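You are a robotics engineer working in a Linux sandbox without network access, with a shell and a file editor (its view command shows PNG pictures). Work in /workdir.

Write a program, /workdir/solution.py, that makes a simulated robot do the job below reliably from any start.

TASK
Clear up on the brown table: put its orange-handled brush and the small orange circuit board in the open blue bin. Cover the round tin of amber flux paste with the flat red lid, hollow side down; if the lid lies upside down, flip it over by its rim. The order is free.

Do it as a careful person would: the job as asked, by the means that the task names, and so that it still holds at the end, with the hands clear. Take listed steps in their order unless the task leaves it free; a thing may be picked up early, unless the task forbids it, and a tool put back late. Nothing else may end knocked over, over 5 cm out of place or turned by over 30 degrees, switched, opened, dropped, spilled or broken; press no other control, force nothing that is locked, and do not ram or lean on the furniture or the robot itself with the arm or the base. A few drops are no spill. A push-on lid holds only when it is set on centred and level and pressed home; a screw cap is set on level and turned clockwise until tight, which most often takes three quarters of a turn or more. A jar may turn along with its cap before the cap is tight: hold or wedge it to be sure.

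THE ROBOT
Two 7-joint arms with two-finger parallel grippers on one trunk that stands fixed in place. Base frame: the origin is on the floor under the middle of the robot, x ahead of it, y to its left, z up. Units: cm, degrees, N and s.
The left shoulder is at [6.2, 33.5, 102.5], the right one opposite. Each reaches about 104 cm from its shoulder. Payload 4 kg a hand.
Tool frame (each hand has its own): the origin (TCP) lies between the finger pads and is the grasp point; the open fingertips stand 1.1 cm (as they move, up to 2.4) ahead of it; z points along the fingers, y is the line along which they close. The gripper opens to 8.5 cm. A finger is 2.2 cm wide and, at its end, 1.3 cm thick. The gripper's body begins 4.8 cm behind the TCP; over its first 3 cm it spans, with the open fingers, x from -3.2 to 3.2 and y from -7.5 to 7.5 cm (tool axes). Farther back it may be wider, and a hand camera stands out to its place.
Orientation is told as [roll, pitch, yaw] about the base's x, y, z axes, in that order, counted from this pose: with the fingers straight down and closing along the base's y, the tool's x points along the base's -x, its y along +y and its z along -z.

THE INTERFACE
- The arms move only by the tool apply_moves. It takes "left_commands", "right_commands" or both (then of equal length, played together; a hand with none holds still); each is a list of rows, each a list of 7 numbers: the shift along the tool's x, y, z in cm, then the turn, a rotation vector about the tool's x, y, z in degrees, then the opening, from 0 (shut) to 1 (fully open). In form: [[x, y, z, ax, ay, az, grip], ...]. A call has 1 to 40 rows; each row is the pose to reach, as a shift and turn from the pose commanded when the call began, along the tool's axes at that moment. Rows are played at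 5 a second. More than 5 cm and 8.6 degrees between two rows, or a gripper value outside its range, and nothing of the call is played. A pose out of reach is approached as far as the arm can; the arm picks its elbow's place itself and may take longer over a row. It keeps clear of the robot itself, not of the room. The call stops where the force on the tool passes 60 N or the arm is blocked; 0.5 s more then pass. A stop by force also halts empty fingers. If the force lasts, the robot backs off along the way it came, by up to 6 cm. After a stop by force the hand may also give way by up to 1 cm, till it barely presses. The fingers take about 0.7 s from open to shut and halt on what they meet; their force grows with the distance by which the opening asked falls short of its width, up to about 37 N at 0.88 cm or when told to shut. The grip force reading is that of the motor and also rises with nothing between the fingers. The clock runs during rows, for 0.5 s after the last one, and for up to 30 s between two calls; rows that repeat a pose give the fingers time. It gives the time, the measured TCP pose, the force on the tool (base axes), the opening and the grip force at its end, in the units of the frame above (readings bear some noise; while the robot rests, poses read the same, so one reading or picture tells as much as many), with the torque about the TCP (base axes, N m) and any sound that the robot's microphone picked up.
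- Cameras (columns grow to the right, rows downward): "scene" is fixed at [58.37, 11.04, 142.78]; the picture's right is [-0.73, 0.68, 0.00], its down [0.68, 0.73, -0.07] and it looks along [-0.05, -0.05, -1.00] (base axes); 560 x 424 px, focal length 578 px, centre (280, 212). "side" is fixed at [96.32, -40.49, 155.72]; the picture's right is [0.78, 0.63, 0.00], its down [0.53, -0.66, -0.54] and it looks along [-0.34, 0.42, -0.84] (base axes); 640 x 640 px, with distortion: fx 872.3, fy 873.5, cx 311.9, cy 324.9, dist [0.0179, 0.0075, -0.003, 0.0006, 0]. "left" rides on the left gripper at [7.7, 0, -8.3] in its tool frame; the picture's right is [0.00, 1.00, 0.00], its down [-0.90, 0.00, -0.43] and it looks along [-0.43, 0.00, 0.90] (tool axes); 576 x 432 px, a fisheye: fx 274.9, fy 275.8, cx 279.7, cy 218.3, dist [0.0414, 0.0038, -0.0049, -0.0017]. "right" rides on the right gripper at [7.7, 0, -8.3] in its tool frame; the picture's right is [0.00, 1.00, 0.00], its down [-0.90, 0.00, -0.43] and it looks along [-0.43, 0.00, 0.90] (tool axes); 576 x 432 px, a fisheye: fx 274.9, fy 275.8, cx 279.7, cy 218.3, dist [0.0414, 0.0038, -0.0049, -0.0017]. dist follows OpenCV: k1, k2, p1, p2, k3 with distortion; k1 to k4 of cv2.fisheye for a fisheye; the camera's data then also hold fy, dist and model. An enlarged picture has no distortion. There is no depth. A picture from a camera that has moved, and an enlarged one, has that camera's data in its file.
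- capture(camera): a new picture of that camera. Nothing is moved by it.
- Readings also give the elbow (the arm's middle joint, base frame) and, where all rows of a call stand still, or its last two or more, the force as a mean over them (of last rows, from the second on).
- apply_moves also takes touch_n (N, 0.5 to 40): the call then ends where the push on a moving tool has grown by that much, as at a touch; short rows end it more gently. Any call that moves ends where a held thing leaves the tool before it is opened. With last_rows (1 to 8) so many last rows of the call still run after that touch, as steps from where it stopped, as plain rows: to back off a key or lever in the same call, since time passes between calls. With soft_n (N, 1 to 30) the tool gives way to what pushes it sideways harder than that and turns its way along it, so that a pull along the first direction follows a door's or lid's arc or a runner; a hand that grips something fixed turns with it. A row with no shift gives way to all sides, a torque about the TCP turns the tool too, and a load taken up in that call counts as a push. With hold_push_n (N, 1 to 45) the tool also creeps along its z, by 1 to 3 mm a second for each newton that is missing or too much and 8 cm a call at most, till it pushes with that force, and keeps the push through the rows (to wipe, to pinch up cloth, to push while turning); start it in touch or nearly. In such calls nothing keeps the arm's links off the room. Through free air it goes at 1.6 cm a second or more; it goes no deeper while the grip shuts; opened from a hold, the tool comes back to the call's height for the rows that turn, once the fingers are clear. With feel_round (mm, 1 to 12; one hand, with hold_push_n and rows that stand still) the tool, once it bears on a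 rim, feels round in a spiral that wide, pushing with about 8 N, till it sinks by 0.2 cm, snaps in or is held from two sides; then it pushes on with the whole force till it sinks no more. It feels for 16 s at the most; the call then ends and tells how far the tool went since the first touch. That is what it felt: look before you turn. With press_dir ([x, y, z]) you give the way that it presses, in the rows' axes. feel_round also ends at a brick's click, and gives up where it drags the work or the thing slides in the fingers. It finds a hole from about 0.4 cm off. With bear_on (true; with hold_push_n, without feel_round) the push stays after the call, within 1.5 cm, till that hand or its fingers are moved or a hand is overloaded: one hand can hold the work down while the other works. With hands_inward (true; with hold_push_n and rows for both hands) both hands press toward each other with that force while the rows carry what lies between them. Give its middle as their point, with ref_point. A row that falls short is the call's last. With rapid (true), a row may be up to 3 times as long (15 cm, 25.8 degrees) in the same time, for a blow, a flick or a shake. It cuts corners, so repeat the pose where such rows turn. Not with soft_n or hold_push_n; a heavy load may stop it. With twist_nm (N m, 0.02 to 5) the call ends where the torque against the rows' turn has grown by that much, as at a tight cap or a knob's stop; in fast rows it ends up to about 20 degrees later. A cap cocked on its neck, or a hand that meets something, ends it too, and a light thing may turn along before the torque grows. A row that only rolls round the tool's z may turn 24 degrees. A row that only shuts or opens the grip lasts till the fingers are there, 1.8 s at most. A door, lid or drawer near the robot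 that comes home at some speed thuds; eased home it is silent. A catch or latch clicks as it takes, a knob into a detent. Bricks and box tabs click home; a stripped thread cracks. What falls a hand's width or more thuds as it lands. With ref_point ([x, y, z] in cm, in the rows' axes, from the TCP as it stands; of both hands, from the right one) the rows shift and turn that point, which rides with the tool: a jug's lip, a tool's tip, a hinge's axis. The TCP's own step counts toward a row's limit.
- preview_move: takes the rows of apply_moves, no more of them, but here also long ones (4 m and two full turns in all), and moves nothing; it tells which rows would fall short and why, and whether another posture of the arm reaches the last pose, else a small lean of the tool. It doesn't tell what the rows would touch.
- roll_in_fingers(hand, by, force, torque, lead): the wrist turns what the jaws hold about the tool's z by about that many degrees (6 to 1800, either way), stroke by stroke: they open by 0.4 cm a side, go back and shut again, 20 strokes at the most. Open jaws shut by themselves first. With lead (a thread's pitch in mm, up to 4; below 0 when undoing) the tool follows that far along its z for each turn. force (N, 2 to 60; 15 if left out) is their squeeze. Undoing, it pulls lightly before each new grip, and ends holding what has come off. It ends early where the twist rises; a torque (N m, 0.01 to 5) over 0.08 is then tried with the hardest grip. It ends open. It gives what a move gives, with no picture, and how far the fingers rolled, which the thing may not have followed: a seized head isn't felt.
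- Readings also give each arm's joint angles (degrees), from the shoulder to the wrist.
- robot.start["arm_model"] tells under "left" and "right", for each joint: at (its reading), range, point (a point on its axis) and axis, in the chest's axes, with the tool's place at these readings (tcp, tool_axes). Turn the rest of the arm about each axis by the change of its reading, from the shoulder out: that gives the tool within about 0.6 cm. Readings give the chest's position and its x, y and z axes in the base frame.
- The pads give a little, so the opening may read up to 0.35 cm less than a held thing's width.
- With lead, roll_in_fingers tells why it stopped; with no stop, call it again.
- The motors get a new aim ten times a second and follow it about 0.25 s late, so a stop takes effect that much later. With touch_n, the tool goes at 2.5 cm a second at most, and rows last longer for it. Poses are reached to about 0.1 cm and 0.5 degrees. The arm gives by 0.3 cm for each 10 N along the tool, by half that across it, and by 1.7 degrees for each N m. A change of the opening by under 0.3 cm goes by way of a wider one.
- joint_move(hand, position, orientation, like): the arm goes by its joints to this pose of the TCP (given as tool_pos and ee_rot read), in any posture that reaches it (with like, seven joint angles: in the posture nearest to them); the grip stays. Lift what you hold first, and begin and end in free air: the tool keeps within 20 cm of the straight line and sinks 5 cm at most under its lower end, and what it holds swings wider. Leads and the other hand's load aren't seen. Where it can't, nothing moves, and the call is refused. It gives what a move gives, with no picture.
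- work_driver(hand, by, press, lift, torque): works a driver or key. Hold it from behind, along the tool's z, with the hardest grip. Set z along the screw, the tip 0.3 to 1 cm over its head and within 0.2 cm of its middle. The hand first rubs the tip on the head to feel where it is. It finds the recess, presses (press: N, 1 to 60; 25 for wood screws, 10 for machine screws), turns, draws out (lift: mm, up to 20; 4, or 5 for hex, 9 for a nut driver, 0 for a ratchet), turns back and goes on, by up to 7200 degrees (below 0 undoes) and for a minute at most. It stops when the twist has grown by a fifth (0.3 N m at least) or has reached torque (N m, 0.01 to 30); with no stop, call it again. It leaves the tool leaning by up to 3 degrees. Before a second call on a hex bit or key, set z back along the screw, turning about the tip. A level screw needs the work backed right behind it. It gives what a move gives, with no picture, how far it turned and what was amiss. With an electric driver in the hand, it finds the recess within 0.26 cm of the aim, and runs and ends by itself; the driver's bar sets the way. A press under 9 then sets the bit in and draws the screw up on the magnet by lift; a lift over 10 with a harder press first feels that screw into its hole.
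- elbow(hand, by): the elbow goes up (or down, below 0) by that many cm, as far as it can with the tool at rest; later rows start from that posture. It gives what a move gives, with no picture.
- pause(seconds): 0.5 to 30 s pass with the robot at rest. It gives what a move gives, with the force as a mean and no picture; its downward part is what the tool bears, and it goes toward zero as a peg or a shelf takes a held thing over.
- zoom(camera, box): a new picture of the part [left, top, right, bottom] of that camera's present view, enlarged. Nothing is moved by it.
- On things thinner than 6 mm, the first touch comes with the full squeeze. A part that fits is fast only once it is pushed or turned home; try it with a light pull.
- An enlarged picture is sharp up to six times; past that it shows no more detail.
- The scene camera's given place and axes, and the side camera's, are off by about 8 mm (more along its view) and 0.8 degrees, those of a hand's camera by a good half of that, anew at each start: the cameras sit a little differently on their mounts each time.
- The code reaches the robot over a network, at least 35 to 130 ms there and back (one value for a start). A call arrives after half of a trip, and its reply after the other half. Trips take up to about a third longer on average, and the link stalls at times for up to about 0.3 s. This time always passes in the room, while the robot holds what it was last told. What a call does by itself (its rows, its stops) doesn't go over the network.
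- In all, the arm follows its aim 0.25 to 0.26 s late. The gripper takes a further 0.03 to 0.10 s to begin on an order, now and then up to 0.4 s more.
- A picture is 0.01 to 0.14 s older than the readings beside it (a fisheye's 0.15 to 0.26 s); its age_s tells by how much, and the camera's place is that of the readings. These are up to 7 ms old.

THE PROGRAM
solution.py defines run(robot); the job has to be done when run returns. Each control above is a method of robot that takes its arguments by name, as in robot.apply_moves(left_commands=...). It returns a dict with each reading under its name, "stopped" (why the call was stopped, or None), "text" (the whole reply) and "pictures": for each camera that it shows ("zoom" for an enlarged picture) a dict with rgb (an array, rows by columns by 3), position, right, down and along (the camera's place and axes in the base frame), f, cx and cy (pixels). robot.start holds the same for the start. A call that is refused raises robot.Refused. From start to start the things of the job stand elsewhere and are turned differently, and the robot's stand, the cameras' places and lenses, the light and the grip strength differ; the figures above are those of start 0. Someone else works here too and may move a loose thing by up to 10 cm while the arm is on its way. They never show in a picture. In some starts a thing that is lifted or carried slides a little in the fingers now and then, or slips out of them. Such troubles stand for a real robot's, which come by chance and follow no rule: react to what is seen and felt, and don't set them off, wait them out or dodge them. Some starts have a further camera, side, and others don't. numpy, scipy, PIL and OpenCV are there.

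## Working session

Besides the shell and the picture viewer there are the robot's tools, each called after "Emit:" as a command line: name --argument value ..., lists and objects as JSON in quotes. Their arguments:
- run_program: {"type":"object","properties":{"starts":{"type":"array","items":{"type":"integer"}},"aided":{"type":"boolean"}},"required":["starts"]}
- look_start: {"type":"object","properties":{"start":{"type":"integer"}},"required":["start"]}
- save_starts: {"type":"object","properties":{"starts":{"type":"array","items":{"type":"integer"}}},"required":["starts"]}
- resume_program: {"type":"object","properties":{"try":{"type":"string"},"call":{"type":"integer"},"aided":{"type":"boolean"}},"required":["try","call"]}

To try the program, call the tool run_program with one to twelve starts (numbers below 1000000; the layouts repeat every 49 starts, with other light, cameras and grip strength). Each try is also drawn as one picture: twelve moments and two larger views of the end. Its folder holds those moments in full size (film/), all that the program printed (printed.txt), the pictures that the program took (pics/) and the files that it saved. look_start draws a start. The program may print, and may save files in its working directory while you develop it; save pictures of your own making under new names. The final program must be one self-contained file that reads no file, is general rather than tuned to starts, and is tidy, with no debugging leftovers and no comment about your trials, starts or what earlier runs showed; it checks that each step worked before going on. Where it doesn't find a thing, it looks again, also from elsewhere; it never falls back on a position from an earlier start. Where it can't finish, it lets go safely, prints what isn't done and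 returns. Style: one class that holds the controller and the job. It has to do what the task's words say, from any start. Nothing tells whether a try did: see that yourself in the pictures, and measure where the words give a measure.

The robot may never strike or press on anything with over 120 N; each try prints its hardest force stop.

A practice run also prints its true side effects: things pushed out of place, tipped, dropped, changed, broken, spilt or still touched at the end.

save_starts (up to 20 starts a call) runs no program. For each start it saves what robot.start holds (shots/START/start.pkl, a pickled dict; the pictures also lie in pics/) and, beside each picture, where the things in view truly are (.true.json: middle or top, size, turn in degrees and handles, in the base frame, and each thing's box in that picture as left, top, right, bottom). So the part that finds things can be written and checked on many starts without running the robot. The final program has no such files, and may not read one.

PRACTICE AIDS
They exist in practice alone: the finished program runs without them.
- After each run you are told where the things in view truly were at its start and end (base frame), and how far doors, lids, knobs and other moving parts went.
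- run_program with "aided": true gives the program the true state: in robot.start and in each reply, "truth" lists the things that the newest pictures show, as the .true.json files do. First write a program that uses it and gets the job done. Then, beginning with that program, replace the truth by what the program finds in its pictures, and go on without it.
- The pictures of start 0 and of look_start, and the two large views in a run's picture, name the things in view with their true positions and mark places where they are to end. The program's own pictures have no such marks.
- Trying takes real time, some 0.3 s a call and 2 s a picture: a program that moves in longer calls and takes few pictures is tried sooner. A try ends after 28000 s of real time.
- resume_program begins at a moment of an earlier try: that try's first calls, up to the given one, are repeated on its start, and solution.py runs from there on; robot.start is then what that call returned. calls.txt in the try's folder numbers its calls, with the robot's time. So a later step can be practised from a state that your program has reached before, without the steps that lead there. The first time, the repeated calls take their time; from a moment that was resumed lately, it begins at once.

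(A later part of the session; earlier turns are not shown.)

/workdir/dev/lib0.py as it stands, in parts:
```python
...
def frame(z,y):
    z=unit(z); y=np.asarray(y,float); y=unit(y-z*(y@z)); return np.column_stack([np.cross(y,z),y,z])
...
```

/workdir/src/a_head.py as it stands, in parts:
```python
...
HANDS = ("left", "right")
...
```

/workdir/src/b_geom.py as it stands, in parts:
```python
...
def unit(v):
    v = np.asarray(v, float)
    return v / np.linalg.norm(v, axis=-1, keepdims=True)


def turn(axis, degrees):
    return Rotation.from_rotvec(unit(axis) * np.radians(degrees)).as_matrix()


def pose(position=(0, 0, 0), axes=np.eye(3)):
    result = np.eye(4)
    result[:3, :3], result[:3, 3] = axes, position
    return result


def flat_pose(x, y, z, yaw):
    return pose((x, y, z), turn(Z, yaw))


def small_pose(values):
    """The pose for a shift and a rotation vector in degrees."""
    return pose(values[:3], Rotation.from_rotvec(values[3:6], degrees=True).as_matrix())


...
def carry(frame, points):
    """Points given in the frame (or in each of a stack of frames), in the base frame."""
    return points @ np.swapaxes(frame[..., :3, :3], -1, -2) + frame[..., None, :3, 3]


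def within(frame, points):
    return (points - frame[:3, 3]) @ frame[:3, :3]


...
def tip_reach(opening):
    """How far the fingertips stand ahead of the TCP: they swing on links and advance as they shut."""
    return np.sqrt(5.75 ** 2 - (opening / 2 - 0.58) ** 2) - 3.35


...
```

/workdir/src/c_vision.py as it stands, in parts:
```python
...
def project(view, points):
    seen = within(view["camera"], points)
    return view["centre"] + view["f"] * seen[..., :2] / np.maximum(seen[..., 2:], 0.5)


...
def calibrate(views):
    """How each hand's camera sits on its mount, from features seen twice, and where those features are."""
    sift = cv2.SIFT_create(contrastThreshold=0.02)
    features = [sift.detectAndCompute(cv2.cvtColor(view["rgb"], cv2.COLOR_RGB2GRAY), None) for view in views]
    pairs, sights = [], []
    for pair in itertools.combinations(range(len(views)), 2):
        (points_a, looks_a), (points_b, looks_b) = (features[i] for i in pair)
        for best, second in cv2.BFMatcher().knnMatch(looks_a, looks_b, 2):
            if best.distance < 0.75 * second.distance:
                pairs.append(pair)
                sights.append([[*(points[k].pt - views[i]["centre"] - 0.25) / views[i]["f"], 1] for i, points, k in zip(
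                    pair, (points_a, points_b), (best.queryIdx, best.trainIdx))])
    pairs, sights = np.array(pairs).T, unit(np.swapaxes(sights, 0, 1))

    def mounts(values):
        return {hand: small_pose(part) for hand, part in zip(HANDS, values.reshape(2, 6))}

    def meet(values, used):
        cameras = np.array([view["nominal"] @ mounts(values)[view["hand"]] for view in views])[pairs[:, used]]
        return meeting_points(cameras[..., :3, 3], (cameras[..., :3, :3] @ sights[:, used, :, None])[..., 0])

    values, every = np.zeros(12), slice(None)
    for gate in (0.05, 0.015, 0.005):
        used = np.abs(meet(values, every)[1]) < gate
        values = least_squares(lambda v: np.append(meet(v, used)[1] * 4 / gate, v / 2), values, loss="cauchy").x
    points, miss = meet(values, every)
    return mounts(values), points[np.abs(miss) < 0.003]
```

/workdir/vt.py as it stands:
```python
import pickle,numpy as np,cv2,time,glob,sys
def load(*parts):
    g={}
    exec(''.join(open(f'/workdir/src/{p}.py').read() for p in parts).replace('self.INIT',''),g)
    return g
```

Emit:
run_program --starts '[64,73,83,74,87,63]' --aided true

```text
start 64: the program ran to its end; ended at 31 s after 18 calls; force stops 0; side effects: none; picture: runs/014_start64/film.png
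truly, at the start (base frame, cm): flat brush middle [59.1, -2.3, 38.5], turned 16.0 degrees; parts bin middle [78.5, 12.5, 44.2], turned 0.0 degrees; audio board middle [61.7, 9.2, 38.7], turned 58.0 degrees; lid middle [62.6, 11.0, 39.5], turned -73.0 degrees; tin of flux paste middle [67.7, -14.3, 38.8], turned -171.0 degrees; piece of sleeving middle [54.7, -10.4, 38.3]; brass lug middle [59.5, -6.2, 38.1], turned -89.0 degrees; screw middle [52.2, -2.4, 38.3], turned -170.0 degrees
truly, at the end (base frame, cm): flat brush middle [59.1, -2.3, 38.5], turned 16.0 degrees; parts bin middle [78.5, 12.5, 44.2], turned 0.0 degrees; audio board middle [61.7, 9.2, 38.7], turned 58.0 degrees; lid middle [62.6, 11.0, 39.5], turned -73.0 degrees; tin of flux paste middle [67.7, -14.3, 38.8], turned -171.0 degrees; piece of sleeving middle [54.7, -10.4, 38.3]; brass lug middle [59.5, -6.2, 38.1], turned -89.0 degrees; screw middle [52.2, -2.4, 38.3], turned -170.0 degrees
truly, parts that move: fan rotor turns from 0 (shut) to 360 (open) degrees: -0 at the start, -0 to -0 on the way, -0 at the end
30.6

start 73: the program ran to its end; ended at 31 s after 18 calls; force stops 0; side effects: none; picture: runs/014_start73/film.png
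truly, at the start (base frame, cm): flat brush middle [49.1, -2.3, 38.5], turned 16.0 degrees; parts bin middle [55.4, 18.9, 44.2], turned 93.0 degrees; audio board middle [56.5, -12.8, 38.7], turned -85.0 degrees; lid middle [60.2, 19.7, 44.9], turned 93.0 degrees; tin of flux paste middle [67.8, -1.5, 38.8], turned -69.0 degrees; piece of sleeving middle [44.7, -10.4, 38.3]; brass lug middle [49.5, -6.2, 38.1], turned -89.0 degrees; fan rotor middle [56.3, -43.0, 39.4], turned to -0.0 degrees (shut 0.0, open 360.0); screw middle [42.2, -2.4, 38.3], turned -170.0 degrees; fan head middle [63.5, -45.5, 37.3], turned to -0.0 degrees (shut 0.0, open 25.0)
truly, at the end (base frame, cm): flat brush middle [49.1, -2.3, 38.5], turned 16.0 degrees; parts bin middle [55.4, 18.9, 44.2], turned 93.0 degrees; audio board middle [56.5, -12.8, 38.7], turned -85.0 degrees; lid middle [60.2, 19.7, 44.9], turned 93.0 degrees; tin of flux paste middle [67.8, -1.5, 38.8], turned -69.0 degrees; piece of sleeving middle [44.7, -10.4, 38.3]; brass lug middle [49.5, -6.2, 38.1], turned -89.0 degrees; screw middle [42.2, -2.4, 38.3], turned -170.0 degrees
truly, parts that move: fan rotor turns from 0 (shut) to 360 (open) degrees: -0 at the start, -0 to -0 on the way, -0 at the end; fan head turns from 0 (shut) to 25 (open) degrees: -0 at the start, -0 to -0 on the way, -0 at the end
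30.8

start 83: the program ran to its end; ended at 32 s after 18 calls; force stops 0; side effects: none; picture: runs/014_start83/film.png
truly, at the start (base frame, cm): flat brush middle [49.1, -2.3, 38.5], turned 16.0 degrees; parts bin middle [66.8, 18.2, 44.2], turned 92.0 degrees; audio board middle [55.1, -7.5, 38.7], turned -89.0 degrees; lid middle [59.2, 12.3, 51.0], turned -90.0 degrees; tin of flux paste middle [64.4, 2.2, 38.8], turned -57.0 degrees; piece of sleeving middle [44.7, -10.4, 38.3]; brass lug middle [49.5, -6.2, 38.1], turned -89.0 degrees; screw middle [42.2, -2.4, 38.3], turned -170.0 degrees; fan rotor middle [56.3, -43.0, 39.4], turned to -0.0 degrees (shut 0.0, open 360.0); fan head middle [63.5, -45.5, 37.3], turned to -0.0 degrees (shut 0.0, open 25.0)
truly, at the end (base frame, cm): flat brush middle [49.1, -2.3, 38.5], turned 16.0 degrees; parts bin middle [66.8, 18.2, 44.2], turned 92.0 degrees; audio board middle [55.1, -7.5, 38.7], turned -89.0 degrees; lid middle [59.2, 12.3, 51.0], turned -90.0 degrees; tin of flux paste middle [64.4, 2.2, 38.8], turned -57.0 degrees; piece of sleeving middle [44.7, -10.4, 38.3]; brass lug middle [49.5, -6.2, 38.1], turned -89.0 degrees; screw middle [42.2, -2.4, 38.3], turned -170.0 degrees
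truly, parts that move: fan rotor turns from 0 (shut) to 360 (open) degrees: -0 at the start, -0 to -0 on the way, -0 at the end; fan head turns from 0 (shut) to 25 (open) degrees: -0 at the start, -0 to -0 on the way, -0 at the end
31.3

start 74: the program ran to its end; ended at 47 s after 18 calls; force stops 0; side effects: none; picture: runs/014_start74/film.png
truly, at the start (base frame, cm): flat brush middle [54.1, 2.7, 38.5], turned 16.0 degrees; parts bin middle [73.5, 17.5, 44.2], turned 0.0 degrees; audio board middle [47.4, 17.0, 38.7], turned 70.0 degrees; lid middle [55.5, 19.0, 39.9], turned -101.0 degrees; tin of flux paste middle [60.3, 12.4, 38.8], turned -90.0 degrees; piece of sleeving middle [49.7, -5.4, 38.3]; brass lug middle [54.5, -1.2, 38.1], turned -89.0 degrees; long screwdriver middle [68.6, 62.1, 35.9], turned 6.0 degrees; fan rotor middle [61.3, -38.0, 39.4], turned to -0.0 degrees (shut 0.0, open 360.0)
truly, at the end (base frame, cm): flat brush middle [54.1, 2.7, 38.5], turned 16.0 degrees; parts bin middle [73.5, 17.5, 44.2], turned 0.0 degrees; audio board middle [47.4, 17.0, 38.7], turned 70.0 degrees; lid middle [55.5, 19.0, 39.9], turned -101.0 degrees; tin of flux paste middle [60.3, 12.4, 38.8], turned -90.0 degrees; piece of sleeving middle [49.7, -5.4, 38.3]; brass lug middle [54.5, -1.2, 38.1], turned -89.0 degrees; screw middle [47.2, 2.7, 38.3], turned -170.0 degrees
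truly, parts that move: fan rotor turns from 0 (shut) to 360 (open) degrees: -0 at the start, -0 to -0 on the way, -0 at the end; fan head turns from 0 (shut) to 25 (open) degrees: -0 at the start, -0 to -0 on the way, -0 at the end
46.3

start 87: the program ran to its end; ended at 45 s after 18 calls; force stops 0; side effects: none; picture: runs/014_start87/film.png
truly, at the start (base frame, cm): flat brush middle [54.1, -2.3, 38.5], turned 16.0 degrees; parts bin middle [58.5, 14.1, 44.2], turned -76.0 degrees; audio board middle [60.1, -7.5, 38.7], turned -89.0 degrees; lid middle [64.6, 12.7, 46.4], turned -90.0 degrees; tin of flux paste middle [77.8, 8.2, 38.8], turned 80.0 degrees; piece of sleeving middle [49.7, -10.4, 38.3]; brass lug middle [54.5, -6.2, 38.1], turned -89.0 degrees; screw middle [47.2, -2.4, 38.3], turned -170.0 degrees
truly, at the end (base frame, cm): flat brush middle [54.1, -2.3, 38.5], turned 16.0 degrees; parts bin middle [58.5, 14.1, 44.2], turned -76.0 degrees; audio board middle [60.1, -7.5, 38.7], turned -89.0 degrees; lid middle [64.6, 12.7, 46.4], turned -90.0 degrees; tin of flux paste middle [77.8, 8.2, 38.8], turned 80.0 degrees; piece of sleeving middle [49.7, -10.4, 38.3]; brass lug middle [54.5, -6.2, 38.1], turned -89.0 degrees; screw middle [47.2, -2.4, 38.3], turned -170.0 degrees
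truly, parts that move: fan rotor turns from 0 (shut) to 360 (open) degrees: -0 at the start, -0 to -0 on the way, -0 at the end
45.0

start 63: the program ran to its end; ended at 37 s after 18 calls; force stops 0; side effects: none; picture: runs/014_start63/film.png
truly, at the start (base frame, cm): flat brush middle [49.1, -2.3, 38.5], turned 16.0 degrees; parts bin middle [63.2, 16.7, 44.2], turned -116.0 degrees; audio board middle [60.4, -13.8, 38.7], turned -84.0 degrees; lid middle [65.1, 15.5, 39.2], turned -35.0 degrees; tin of flux paste middle [66.8, -4.5, 38.8], turned 76.0 degrees; screw middle [42.2, -2.4, 38.3], turned -170.0 degrees; brass lug middle [49.5, -6.2, 38.1], turned -89.0 degrees
truly, at the end (base frame, cm): flat brush middle [49.1, -2.3, 38.5], turned 16.0 degrees; parts bin middle [63.2, 16.7, 44.2], turned -116.0 degrees; audio board middle [60.4, -13.8, 38.7], turned -84.0 degrees; lid middle [65.1, 15.5, 39.2], turned -35.0 degrees; tin of flux paste middle [66.8, -4.5, 38.8], turned 76.0 degrees; piece of sleeving middle [44.7, -10.4, 38.3]; brass lug middle [49.5, -6.2, 38.1], turned -89.0 degrees; screw middle [42.2, -2.4, 38.3], turned -170.0 degrees
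truly, parts that move: fan rotor turns from 0 (shut) to 360 (open) degrees: -0 at the start, -0 to -0 on the way, -0 at the end
36.9
```

```bash
cd /workdir; sed -i 's|v / 2), values, loss="cauchy")|v * 3), values, loss="cauchy")|' src/c_vision.py; cat > t1.py <<'E'
from vt import *
globals().update(load('a_head','b_geom','c_vision'))
np.set_printoptions(precision=2,suppress=True,linewidth=200)
ims=[]
for s in (63,64,73,74,83,87):
    d=pickle.load(open(f'runs/014_start{s}/data.pkl','rb'))
    V=d['views']; ims.append(np.hstack([cv2.resize(V[i]['rgb'][...,::-1],(300,300),interpolation=cv2.INTER_AREA) for i in (0,2,3,4,6,7)]))
    for name,vs in (('all',V),('no90',V[:4]+V[6:]),('nostart',V[2:])):
        t=time.time(); m,p=calibrate(vs)
        z=p[:,2]; tab=z[(abs(z-38)<1)]; fl=z[abs(z)<1.5]
        print(s,name,len(p),np.median(tab).round(2),np.median(fl).round(2),*[np.r_[m[h][:3,3],Rotation.from_matrix(m[h][:3,:3]).as_rotvec(degrees=True)] for h in HANDS],round(time.time()-t,1))
cv2.imwrite('v1.png',np.vstack(ims))
E
python3 t1.py 2>&1
```

```text
63 all 1583 37.89 0.19 [ 0.26  0.02 -0.63 -0.19  0.01 -0.5 ] [ 0.46  0.69 -0.24 -0.5  -0.35  0.09] 2.9
63 no90 1215 37.82 0.16 [ 0.22  0.05 -0.63 -0.18 -0.03 -0.46] [ 0.26  0.56 -0.28 -0.64 -0.36  0.02] 2.5
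63 nostart 878 37.86 0.32 [ 0.18 -0.02 -0.65 -0.22  0.14 -0.67] [ 0.48  0.66 -0.17 -0.51 -0.4   0.12] 2.0
64 all 2278 37.85 -0.11 [-0.45 -0.19 -0.09 -0.34 -0.21 -0.31] [ 0.31  0.69  0.3  -0.21 -0.24 -0.2 ] 3.0
64 no90 1906 37.82 -0.25 [-0.45 -0.18 -0.07 -0.35 -0.24 -0.3 ] [ 0.05  0.56  0.28 -0.33 -0.27 -0.16] 2.1
64 nostart 976 37.79 0.03 [-0.42 -0.11 -0.12 -0.32 -0.19 -0.37] [ 0.36  0.6   0.46 -0.2  -0.3  -0.13] 2.4
73 all 1255 37.92 -0.14 [ 0.03  0.52 -0.74 -0.29  0.3  -0.37] [-0.05 -0.17 -0.46 -0.27 -0.08  0.06] 2.8
73 no90 940 37.96 0.12 [ 0.03  0.6  -0.68 -0.26  0.21 -0.4 ] [-0.12 -0.11 -0.45 -0.28 -0.06  0.08] 1.7
73 nostart 809 37.96 -0.18 [ 0.02  0.57 -0.86 -0.29  0.34 -0.45] [-0.02 -0.15 -0.49 -0.25 -0.1   0.05] 2.1
74 all 1317 38.01 0.22 [ 0.01 -0.19  0.17 -0.13  0.12  0.37] [-0.14  0.45 -0.81  0.33  0.1   0.21] 3.1
74 no90 934 37.99 0.27 [ 0.03 -0.22  0.1  -0.13  0.11  0.41] [-0.18  0.44 -0.85  0.36  0.09  0.18] 2.0
74 nostart 882 37.94 0.25 [-0.01 -0.23  0.25 -0.13  0.13  0.34] [-0.13  0.4  -0.66  0.36  0.08  0.22] 2.1
83 all 1528 38.01 0.28 [-0.42  0.44  0.03  0.19  0.09  0.29] [ 0.25  0.13 -0.62 -0.02 -0.35  0.29] 3.7
83 no90 1235 37.98 0.1 [-0.5   0.4  -0.01  0.21  0.11  0.3 ] [ 0.19  0.03 -0.68 -0.06 -0.41  0.26] 2.6
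83 nostart 920 37.93 0.37 [-0.39  0.43  0.06  0.17  0.08  0.26] [ 0.27  0.09 -0.51 -0.03 -0.4   0.36] 2.4
87 all 1847 38.01 0.26 [ 0.3   0.49  0.75 -0.25  0.28 -0.09] [ 0.15 -0.05 -0.51 -0.05 -0.45  0.05] 3.2
87 no90 1475 37.94 0.27 [ 0.3   0.52  0.74 -0.24  0.25 -0.09] [ 0.24  0.04 -0.49 -0.01 -0.42  0.03] 2.2
87 nostart 844 38.16 0.4 [ 0.29  0.6   0.54 -0.25  0.37 -0.28] [ 0.17  0.07 -0.88  0.   -0.36 -0.19] 2.1
```

View /workdir/v1.png

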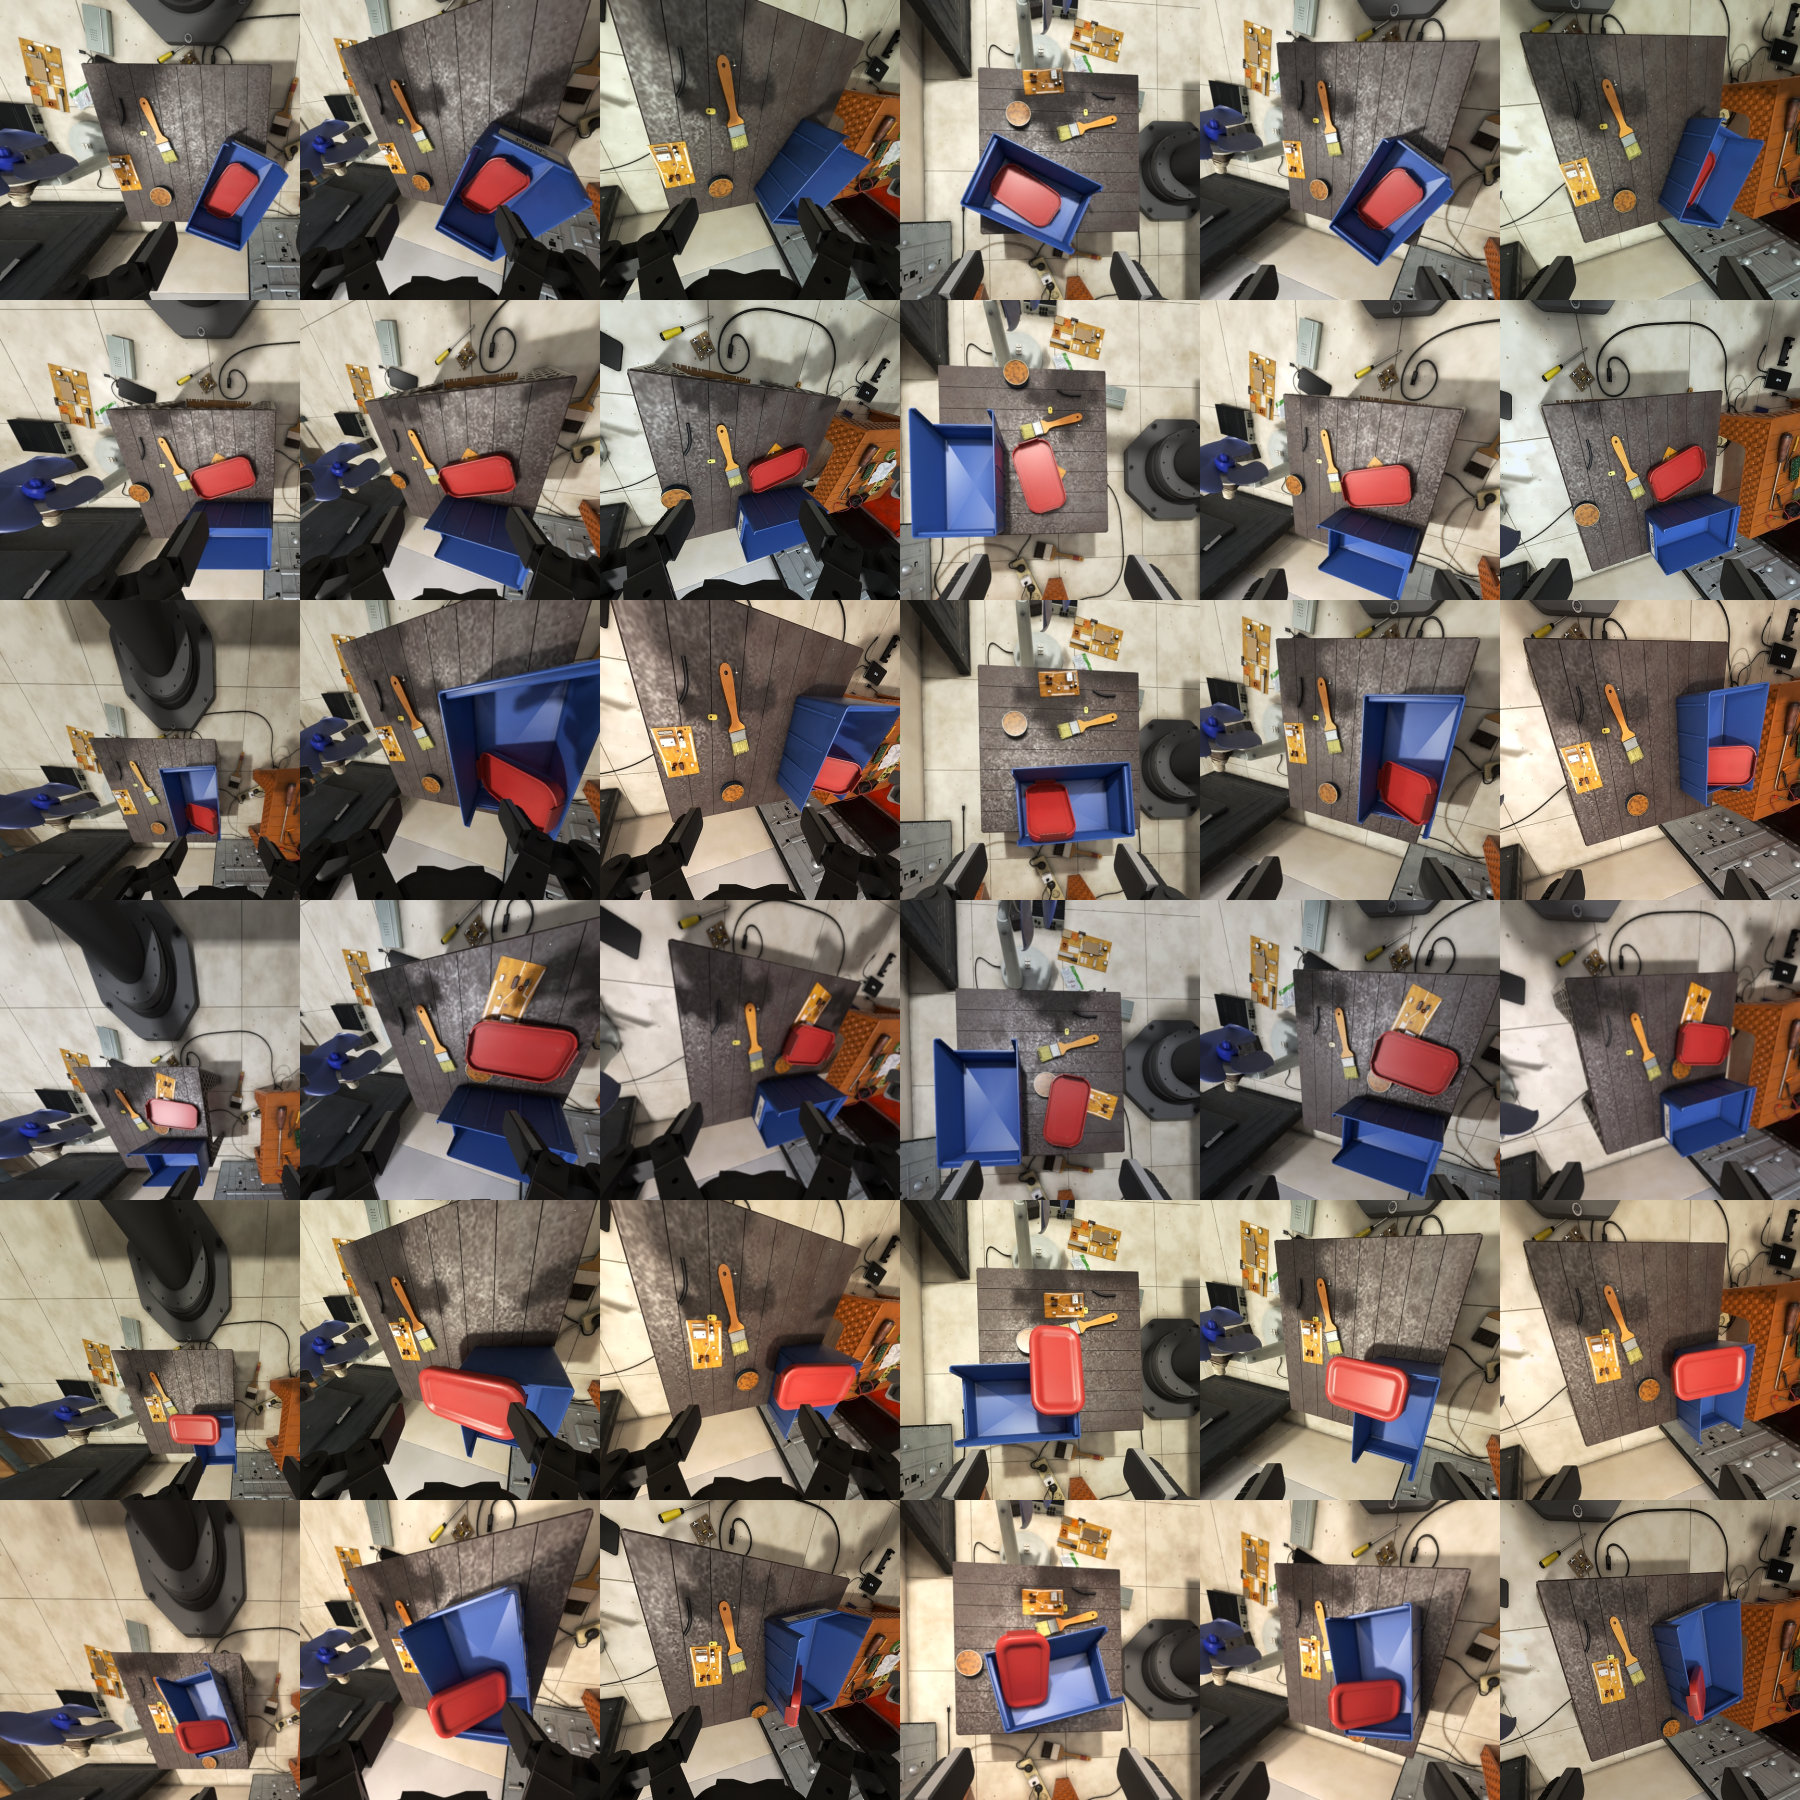

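```bash
cd /workdir; cat > src/d_fit.py <<'E'
# ---------------------------------------------------------------- finding things in pictures

def colour_masks(rgb):
    """Where the picture is red (the lid), blue (the bin) and orange to amber (board, handle, paste)."""
    smooth = cv2.GaussianBlur(rgb.astype(np.float32), (0, 0), 0.6)
    r, g, b = np.moveaxis(smooth, 2, 0)
    yellowness = (g - b) / np.maximum(r - b, 1)
    masks = {"red": (r - np.maximum(g, b) > 0.26 * r + 8) & (yellowness < 0.17),
             "blue": (b - r > 0.33 * b + 6) & (b - g > 0.18 * b),
             "orange": (r - b > 0.36 * r + 10) & (yellowness > 0.25) & (yellowness < 0.85)}
    return {name: cv2.morphologyEx(mask.astype(np.uint8), cv2.MORPH_OPEN, np.ones((2, 2) if 0 else (3, 3))) for name, mask in masks.items()}


def sample(image, pixels):
    """The image's values at the pixels, 0 beyond its border."""
    return ndimage.map_coordinates(image, [pixels[..., 1], pixels[..., 0]], order=0)


def patches_at(view, colour, points):
    """The patches of that colour on which any of the points fall."""
    labels = cv2.connectedComponents(view[colour])[1]
    return np.isin(labels, sample(labels, project(view, points))) & (labels > 0)


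def agreed_points(views, colour, points):
    """Those of the points that have the colour in the most views (two at least)."""
    votes = sum(sample(cv2.dilate(view[colour], np.ones((7, 7))), project(view, points)).astype(int) for view in views)
    ranked = np.sort(votes)[::-1]
    return points[votes >= max(2, ranked[15])]


def tangent_planes(view, mask):
    """Planes through the camera that touch the mask all round: normal, offset, and whether it ends freely there."""
    if mask.sum() < 60:
        return np.zeros((0, 5))
    hull = cv2.convexHull(cv2.findNonZero(mask.astype(np.uint8)))[:, 0].astype(float)
    sides = np.roll(hull, -1, 0) - hull
    long = sides[np.linalg.norm(sides, axis=1) > 0.08 * np.linalg.norm(sides, axis=1).sum()]
    angles = np.concatenate([np.radians(np.arange(0, 360, 9)), np.repeat(np.arctan2(-long[:, 0], long[:, 1]), 2)])
    ways = np.column_stack([np.cos(angles), np.sin(angles)])
    touching = hull[(ways @ hull.T).argmax(1)]
    reach = ((touching - view["centre"]) * ways).sum(1) + EDGE_PIXELS
    normals = unit(np.column_stack([ways, -reach / view["f"]])) @ view["camera"][:3, :3].T
    free = sample(view["clear"], touching)
    return np.column_stack([normals, normals @ view["camera"][:3, 3], free])


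def fit_outline(planes, shape, seeds, upright=False, widest=2.0):
    """Move each seed pose till the shape touches the planes. It may pass a plane where it is hidden from view.

    Gives the poses, the best first, and their misfits (0 to 1).
    """
    normals, offsets, free = planes[:, :3], planes[:, 3], planes[:, 4]
    poses, moving = np.array(seeds), np.array([1, 1, 0, 0, 0, 1]) if upright else np.ones(6)
    for scale in np.geomspace(widest, 0.12, 26):
        arms = shape @ poses[:, :3, :3].transpose(0, 2, 1)
        arms = np.take_along_axis(arms, (normals @ arms.transpose(0, 2, 1)).argmax(2)[..., None], 1)
        beyond = ((arms + poses[:, None, :3, 3]) * normals).sum(2) - offsets
        weights = np.where(beyond > 0, free / (1 + (beyond / scale) ** 2) ** 1.5, 1 / (1 + (beyond / scale / 2) ** 2))
        slopes = np.concatenate([np.broadcast_to(normals, arms.shape), np.cross(arms, normals) / 6], 2) * moving
        weighted = (slopes * weights[..., None]).transpose(0, 2, 1)
        steps = -np.linalg.solve(weighted @ slopes + 0.3 * np.eye(6), weighted @ beyond[..., None])[..., 0]
        poses[:, :3, 3] += steps[:, :3]
        poses[:, :3, :3] = Rotation.from_rotvec(steps[:, 3:] / 6).as_matrix() @ poses[:, :3, :3]
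    misfits = (np.where(beyond > 0, free, 2) * beyond ** 2 / (beyond ** 2 + 0.2 ** 2)).sum(1) / max(free.sum(), 1)
    order = np.argsort(misfits)
    return poses[order], misfits[order]
E
cat > src/a_things.py <<'E'
EDGE_PIXELS = 0.5


def rounded_outline(half_x, half_y, radius, z, count=6):
    angles = np.radians(np.linspace(0, 90, count))
    corner = np.column_stack([half_x - radius + radius * np.cos(angles), half_y - radius + radius * np.sin(angles),
                              np.full(count, z)])
    return np.vstack([corner * [sx, sy, 1] for sx in (1, -1) for sy in (1, -1)])


def mirrored(points):
    return np.vstack([points, np.array(points) * [-1, 1, 1]])
E
cat > t2.py <<'E'
from vt import *
globals().update(load('a_head','b_geom','a_things','c_vision','d_fit'))
np.set_printoptions(precision=2,suppress=True,linewidth=200)
D={}
for s in (63,64,73,74,83,87):
    d=pickle.load(open(f'runs/014_start{s}/data.pkl','rb'))
    m,p=calibrate(d['views'])
    for v in d['views']: v['camera']=v['nominal']@m[v['hand']]
    D[s]=d
pickle.dump(D,open('dev/D.pkl','wb'))
ims=[]
for s,i in ((64,4),(64,7),(83,7),(87,3),(73,4),(63,2)):
    v=D[s]['views'][i]; t=D[s]['truth']['parts bin']; B=flat_pose(*t['centre'][:2],38,t['yaw'])
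    c=project(v,carry(B,np.array([[0,0,6.]])))[0]; k=4; h=int(v['f']*16/np.linalg.norm(v['camera'][:3,3]-B[:3,3]-6*Z)); k=280/h
    M=np.array([[k,0,280-k*c[0]],[0,k,280-k*c[1]]])
    im=cv2.warpAffine((255*(v['rgb'][...,::-1]/255.)**0.7).astype(np.uint8),M,(560,560),flags=cv2.INTER_CUBIC)
    P=np.array(list(itertools.product((-7.5,7.5),(-11.75,11.75),(0,12.5))))
    q=(project(v,carry(B,P))@M[:,:2].T+M[:,2]).round().astype(int)
    for a,b in itertools.combinations(range(8),2):
        if (P[a]!=P[b]).sum()==1: cv2.line(im,tuple(q[a].tolist()),tuple(q[b].tolist()),(0,255,255),1,cv2.LINE_AA)
    ims.append(im)
cv2.imwrite('v1.png',np.vstack([np.hstack(ims[:3]),np.hstack(ims[3:])]))
E
python3 t2.py
```

```text
(no output)
```

View /workdir/v1.png

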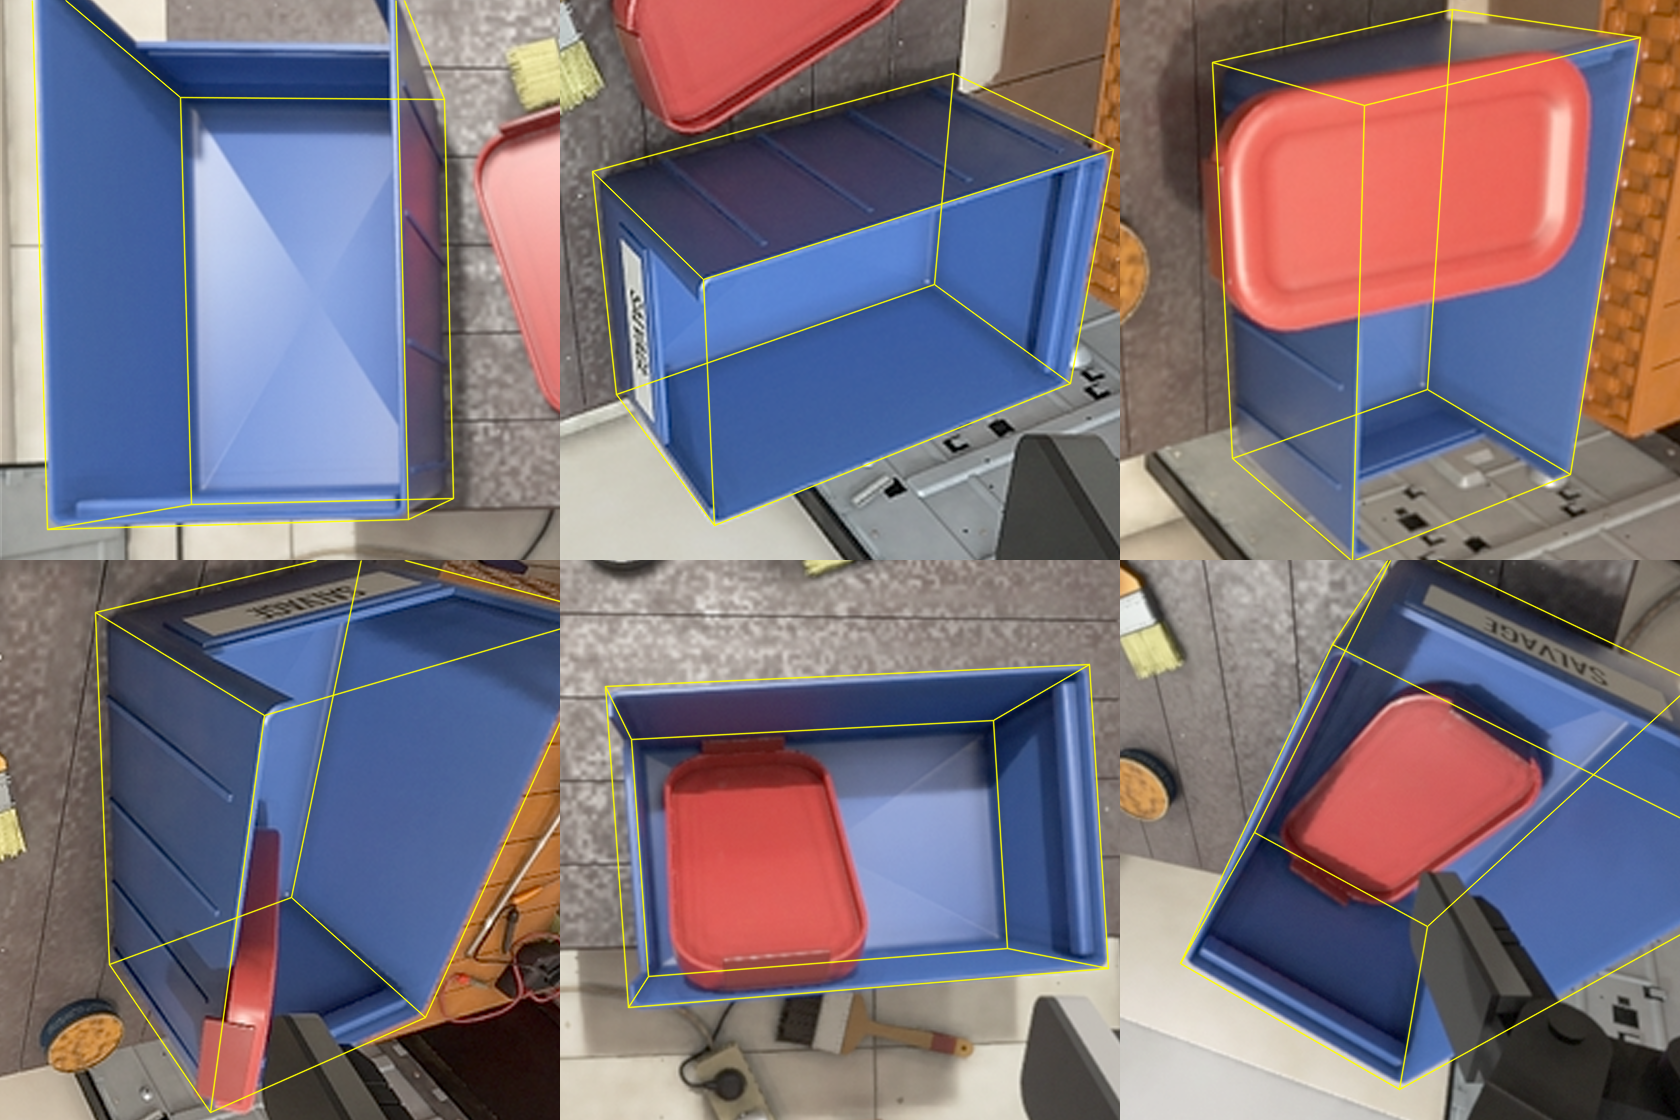

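```bash
cd /workdir; python3 - <<'E'
import re
s=open('src/d_fit.py').read()
s=s.replace("np.ones((2, 2) if 0 else (3, 3))) for name, mask in masks.items()}","np.ones((3, 3)))\n            for name, mask in masks.items()}")
open('src/d_fit.py','w').write(s)
E
cat >> src/a_things.py <<'E'


def balls(radius, xs, ys, zs):
    return np.array([(x, y, z, radius) for x in xs for y in ys for z in zs])


def hand_balls(opening):
    """Balls (x, y, z, radius) that make up the gripper, its camera and the wrist, in the tool frame."""
    tip, half = tip_reach(opening), opening / 2
    return np.vstack([
        balls(0.6, (-0.55, 0.55), (-half - 0.6, half + 0.6), tip - np.array([0.5, 1.3, 2.1, 2.9])),
        balls(1.2, (0,), (-half - 1.2, half + 1.2, -half - 2.6, half + 2.6), (tip - 4.3,)),
        balls(2.2, (0,), (-half / 2 - 2.3, half / 2 + 2.3), (tip - 6.4, -6.8)),
        balls(3.8, (0,), (0,), (-8.6, -11.5)),
        balls(4.6, (0,), (0,), np.arange(-15, -36, -4.0)),
        balls(2.0, (-3.8, 5.5, 8.4), (-1, 1), (-9.8,)),
        balls(2.4, (5.8,), (-2.6, 0, 2.6), (-15.2,))])
E
cat > t3.py <<'E'
from vt import *
G=load('a_head','b_geom','a_things','c_vision','d_fit'); globals().update(G)
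np.set_printoptions(precision=2,suppress=True,linewidth=200)
D=pickle.load(open('dev/D.pkl','rb'))
def prep(v):
    v.update(colour_masks(v['rgb']))
    clear=np.zeros(v['red'].shape,np.uint8); clear[4:-4,4:-4]=1
    for tool,w in v['hands'].values():
        b=hand_balls(w); c=carry(tool,b[:,:3]); z=within(v['camera'],c)[:,2]
        for q,zz,r in zip(project(v,c),z,b[:,3]):
            if zz>r+3.2: cv2.circle(clear,q.astype(int).tolist(),int(v['f']*(1.2*r+0.35)/zz),0,-1)
    v['clear']=clear
def lid_shape(p):
    hx,hy,r,ins,dz,tx,ty,tz,tt,bz=p
    return np.vstack([rounded_outline(hx,hy,r,bz),rounded_outline(hx,hy,r,0.85-dz),rounded_outline(hx-ins,hy-ins,r-ins,0.85),[(a*tx,b*ty,z) for a in(1,-1) for b in (1,-1) for z in (tz,tt)]])
p0=np.array([8.5,4.9,2.4,0.35,0.4,8.75,2.6,-1.85,0.3,-0.85])
BIN=np.array(list(itertools.product((-7.5,7.5),(-11.75,11.75),(0,12.5))))
grid=np.stack(np.meshgrid(np.arange(33,90,1.5),np.arange(-23,38,1.5),np.arange(38.7,57,1.5)),-1).reshape(-1,3)
ori=[turn(Z,a)@turn(Y,b)@turn(X,c) for a in range(0,180,45) for b in (-50,0,50) for c in (0,60,120,180,240,300)]
ims=[];S=[]
for s,d in D.items():
    V=d['views']
    for v in V: prep(v)
    t=time.time(); pts=agreed_points(V,'blue',grid[::3]); P=np.vstack([tangent_planes(v,patches_at(v,'blue',pts)) for v in V])
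    B,m=fit_outline(P,BIN,[flat_pose(*pts.mean(0)[:2],38,a) for a in range(0,180,30)],True); T=d['truth']['parts bin']
    print(s,'bin',B[0][:2,3]-T['centre'][:2],((np.degrees(np.arctan2(B[0][1,0],B[0][0,0]))-T['yaw']+90)%180-90).round(1),m[0].round(2),round(time.time()-t,1),end=' ')
    t=time.time(); pts=agreed_points(V,'red',grid); P=np.vstack([tangent_planes(v,patches_at(v,'red',pts)) for v in V])
    L,m=fit_outline(P,lid_shape(p0),[pose(pts.mean(0),o) for o in ori]); T=d['truth']['lid']
    alt=m[L[:,:3,2]@L[0,:3,2]<0.8][0]
    print('lid',L[0][:3,3]-T['centre'],np.degrees(np.arccos(L[0][2,2])).round(1),T['tilt'],((np.degrees(np.arctan2(L[0][1,0],L[0][0,0]))-T['yaw']+90)%180-90).round(1),m[0].round(2),alt.round(2),round(time.time()-t,1))
    S.append((P,L[0]))
    for i in (2,3,4):
        v=V[i]; im=v['rgb'][...,::-1].copy(); im[v['clear']==0]//=2; im[v['clear']==0]+=np.uint8([0,60,0])
        for c,col in (('red',(255,255,255)),('blue',(0,255,255)),('orange',(255,0,255))):
            cv2.drawContours(im,cv2.findContours(v[c],cv2.RETR_LIST,cv2.CHAIN_APPROX_NONE)[0],-1,col,1)
        if s in (63,74): ims.append(im)
cv2.imwrite('v1.png',np.vstack([np.hstack(ims[:3]),np.hstack(ims[3:])]))
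def res(x):
    sh=lid_shape(x[:10]); o=[]
    for k,(P,L) in enumerate(S):
        r=(P[:,:3]@carry(L@small_pose(x[10+6*k:16+6*k]),sh).T).max(1)-P[:,3]; o.append(r*P[:,4])
    return np.concatenate(o+[(x[:10]-p0)*0.1])
r=least_squares(res,np.r_[p0,np.zeros(36)],loss='cauchy',f_scale=0.08); print(r.x[:10],np.median(abs(r.fun)))
E
python3 t3.py
```

```text
63 bin [ 0.27 -0.09] 0.8 0.68 0.1 lid [ 0.24 -0.    0.68] 8.1 180 1.1 0.56 0.57 0.4
64 bin [0.81 0.03] 1.0 0.79 0.1 lid [ 0.1  -0.09 -0.22] 175.3 175 -0.7 0.29 0.45 0.6
73 bin [0.06 0.37] 0.5 0.62 0.1 lid [-1.49 -0.75  4.94] 160.3 136 -15.4 0.91 0.98 0.4
74 bin [-0.02  0.34] 0.3 0.69 0.1 lid [0.03 0.17 0.69] 6.7 173 1.4 0.45 0.5 0.4
83 bin [-0.36 -0.15] 0.4 0.72 0.1 lid [-0.07  0.19  0.03] 10.4 11 0.0 0.32 0.42 0.4
87 bin [ 0.21 -0.21] -0.5 0.74 0.1 lid [-0.    0.22 -0.31] 51.8 51 -1.8 0.35 0.6 0.6
[ 8.7   4.94  3.25  0.48  0.33  8.44  2.22 -1.81  0.74 -0.71] 0.07804021874343059
```

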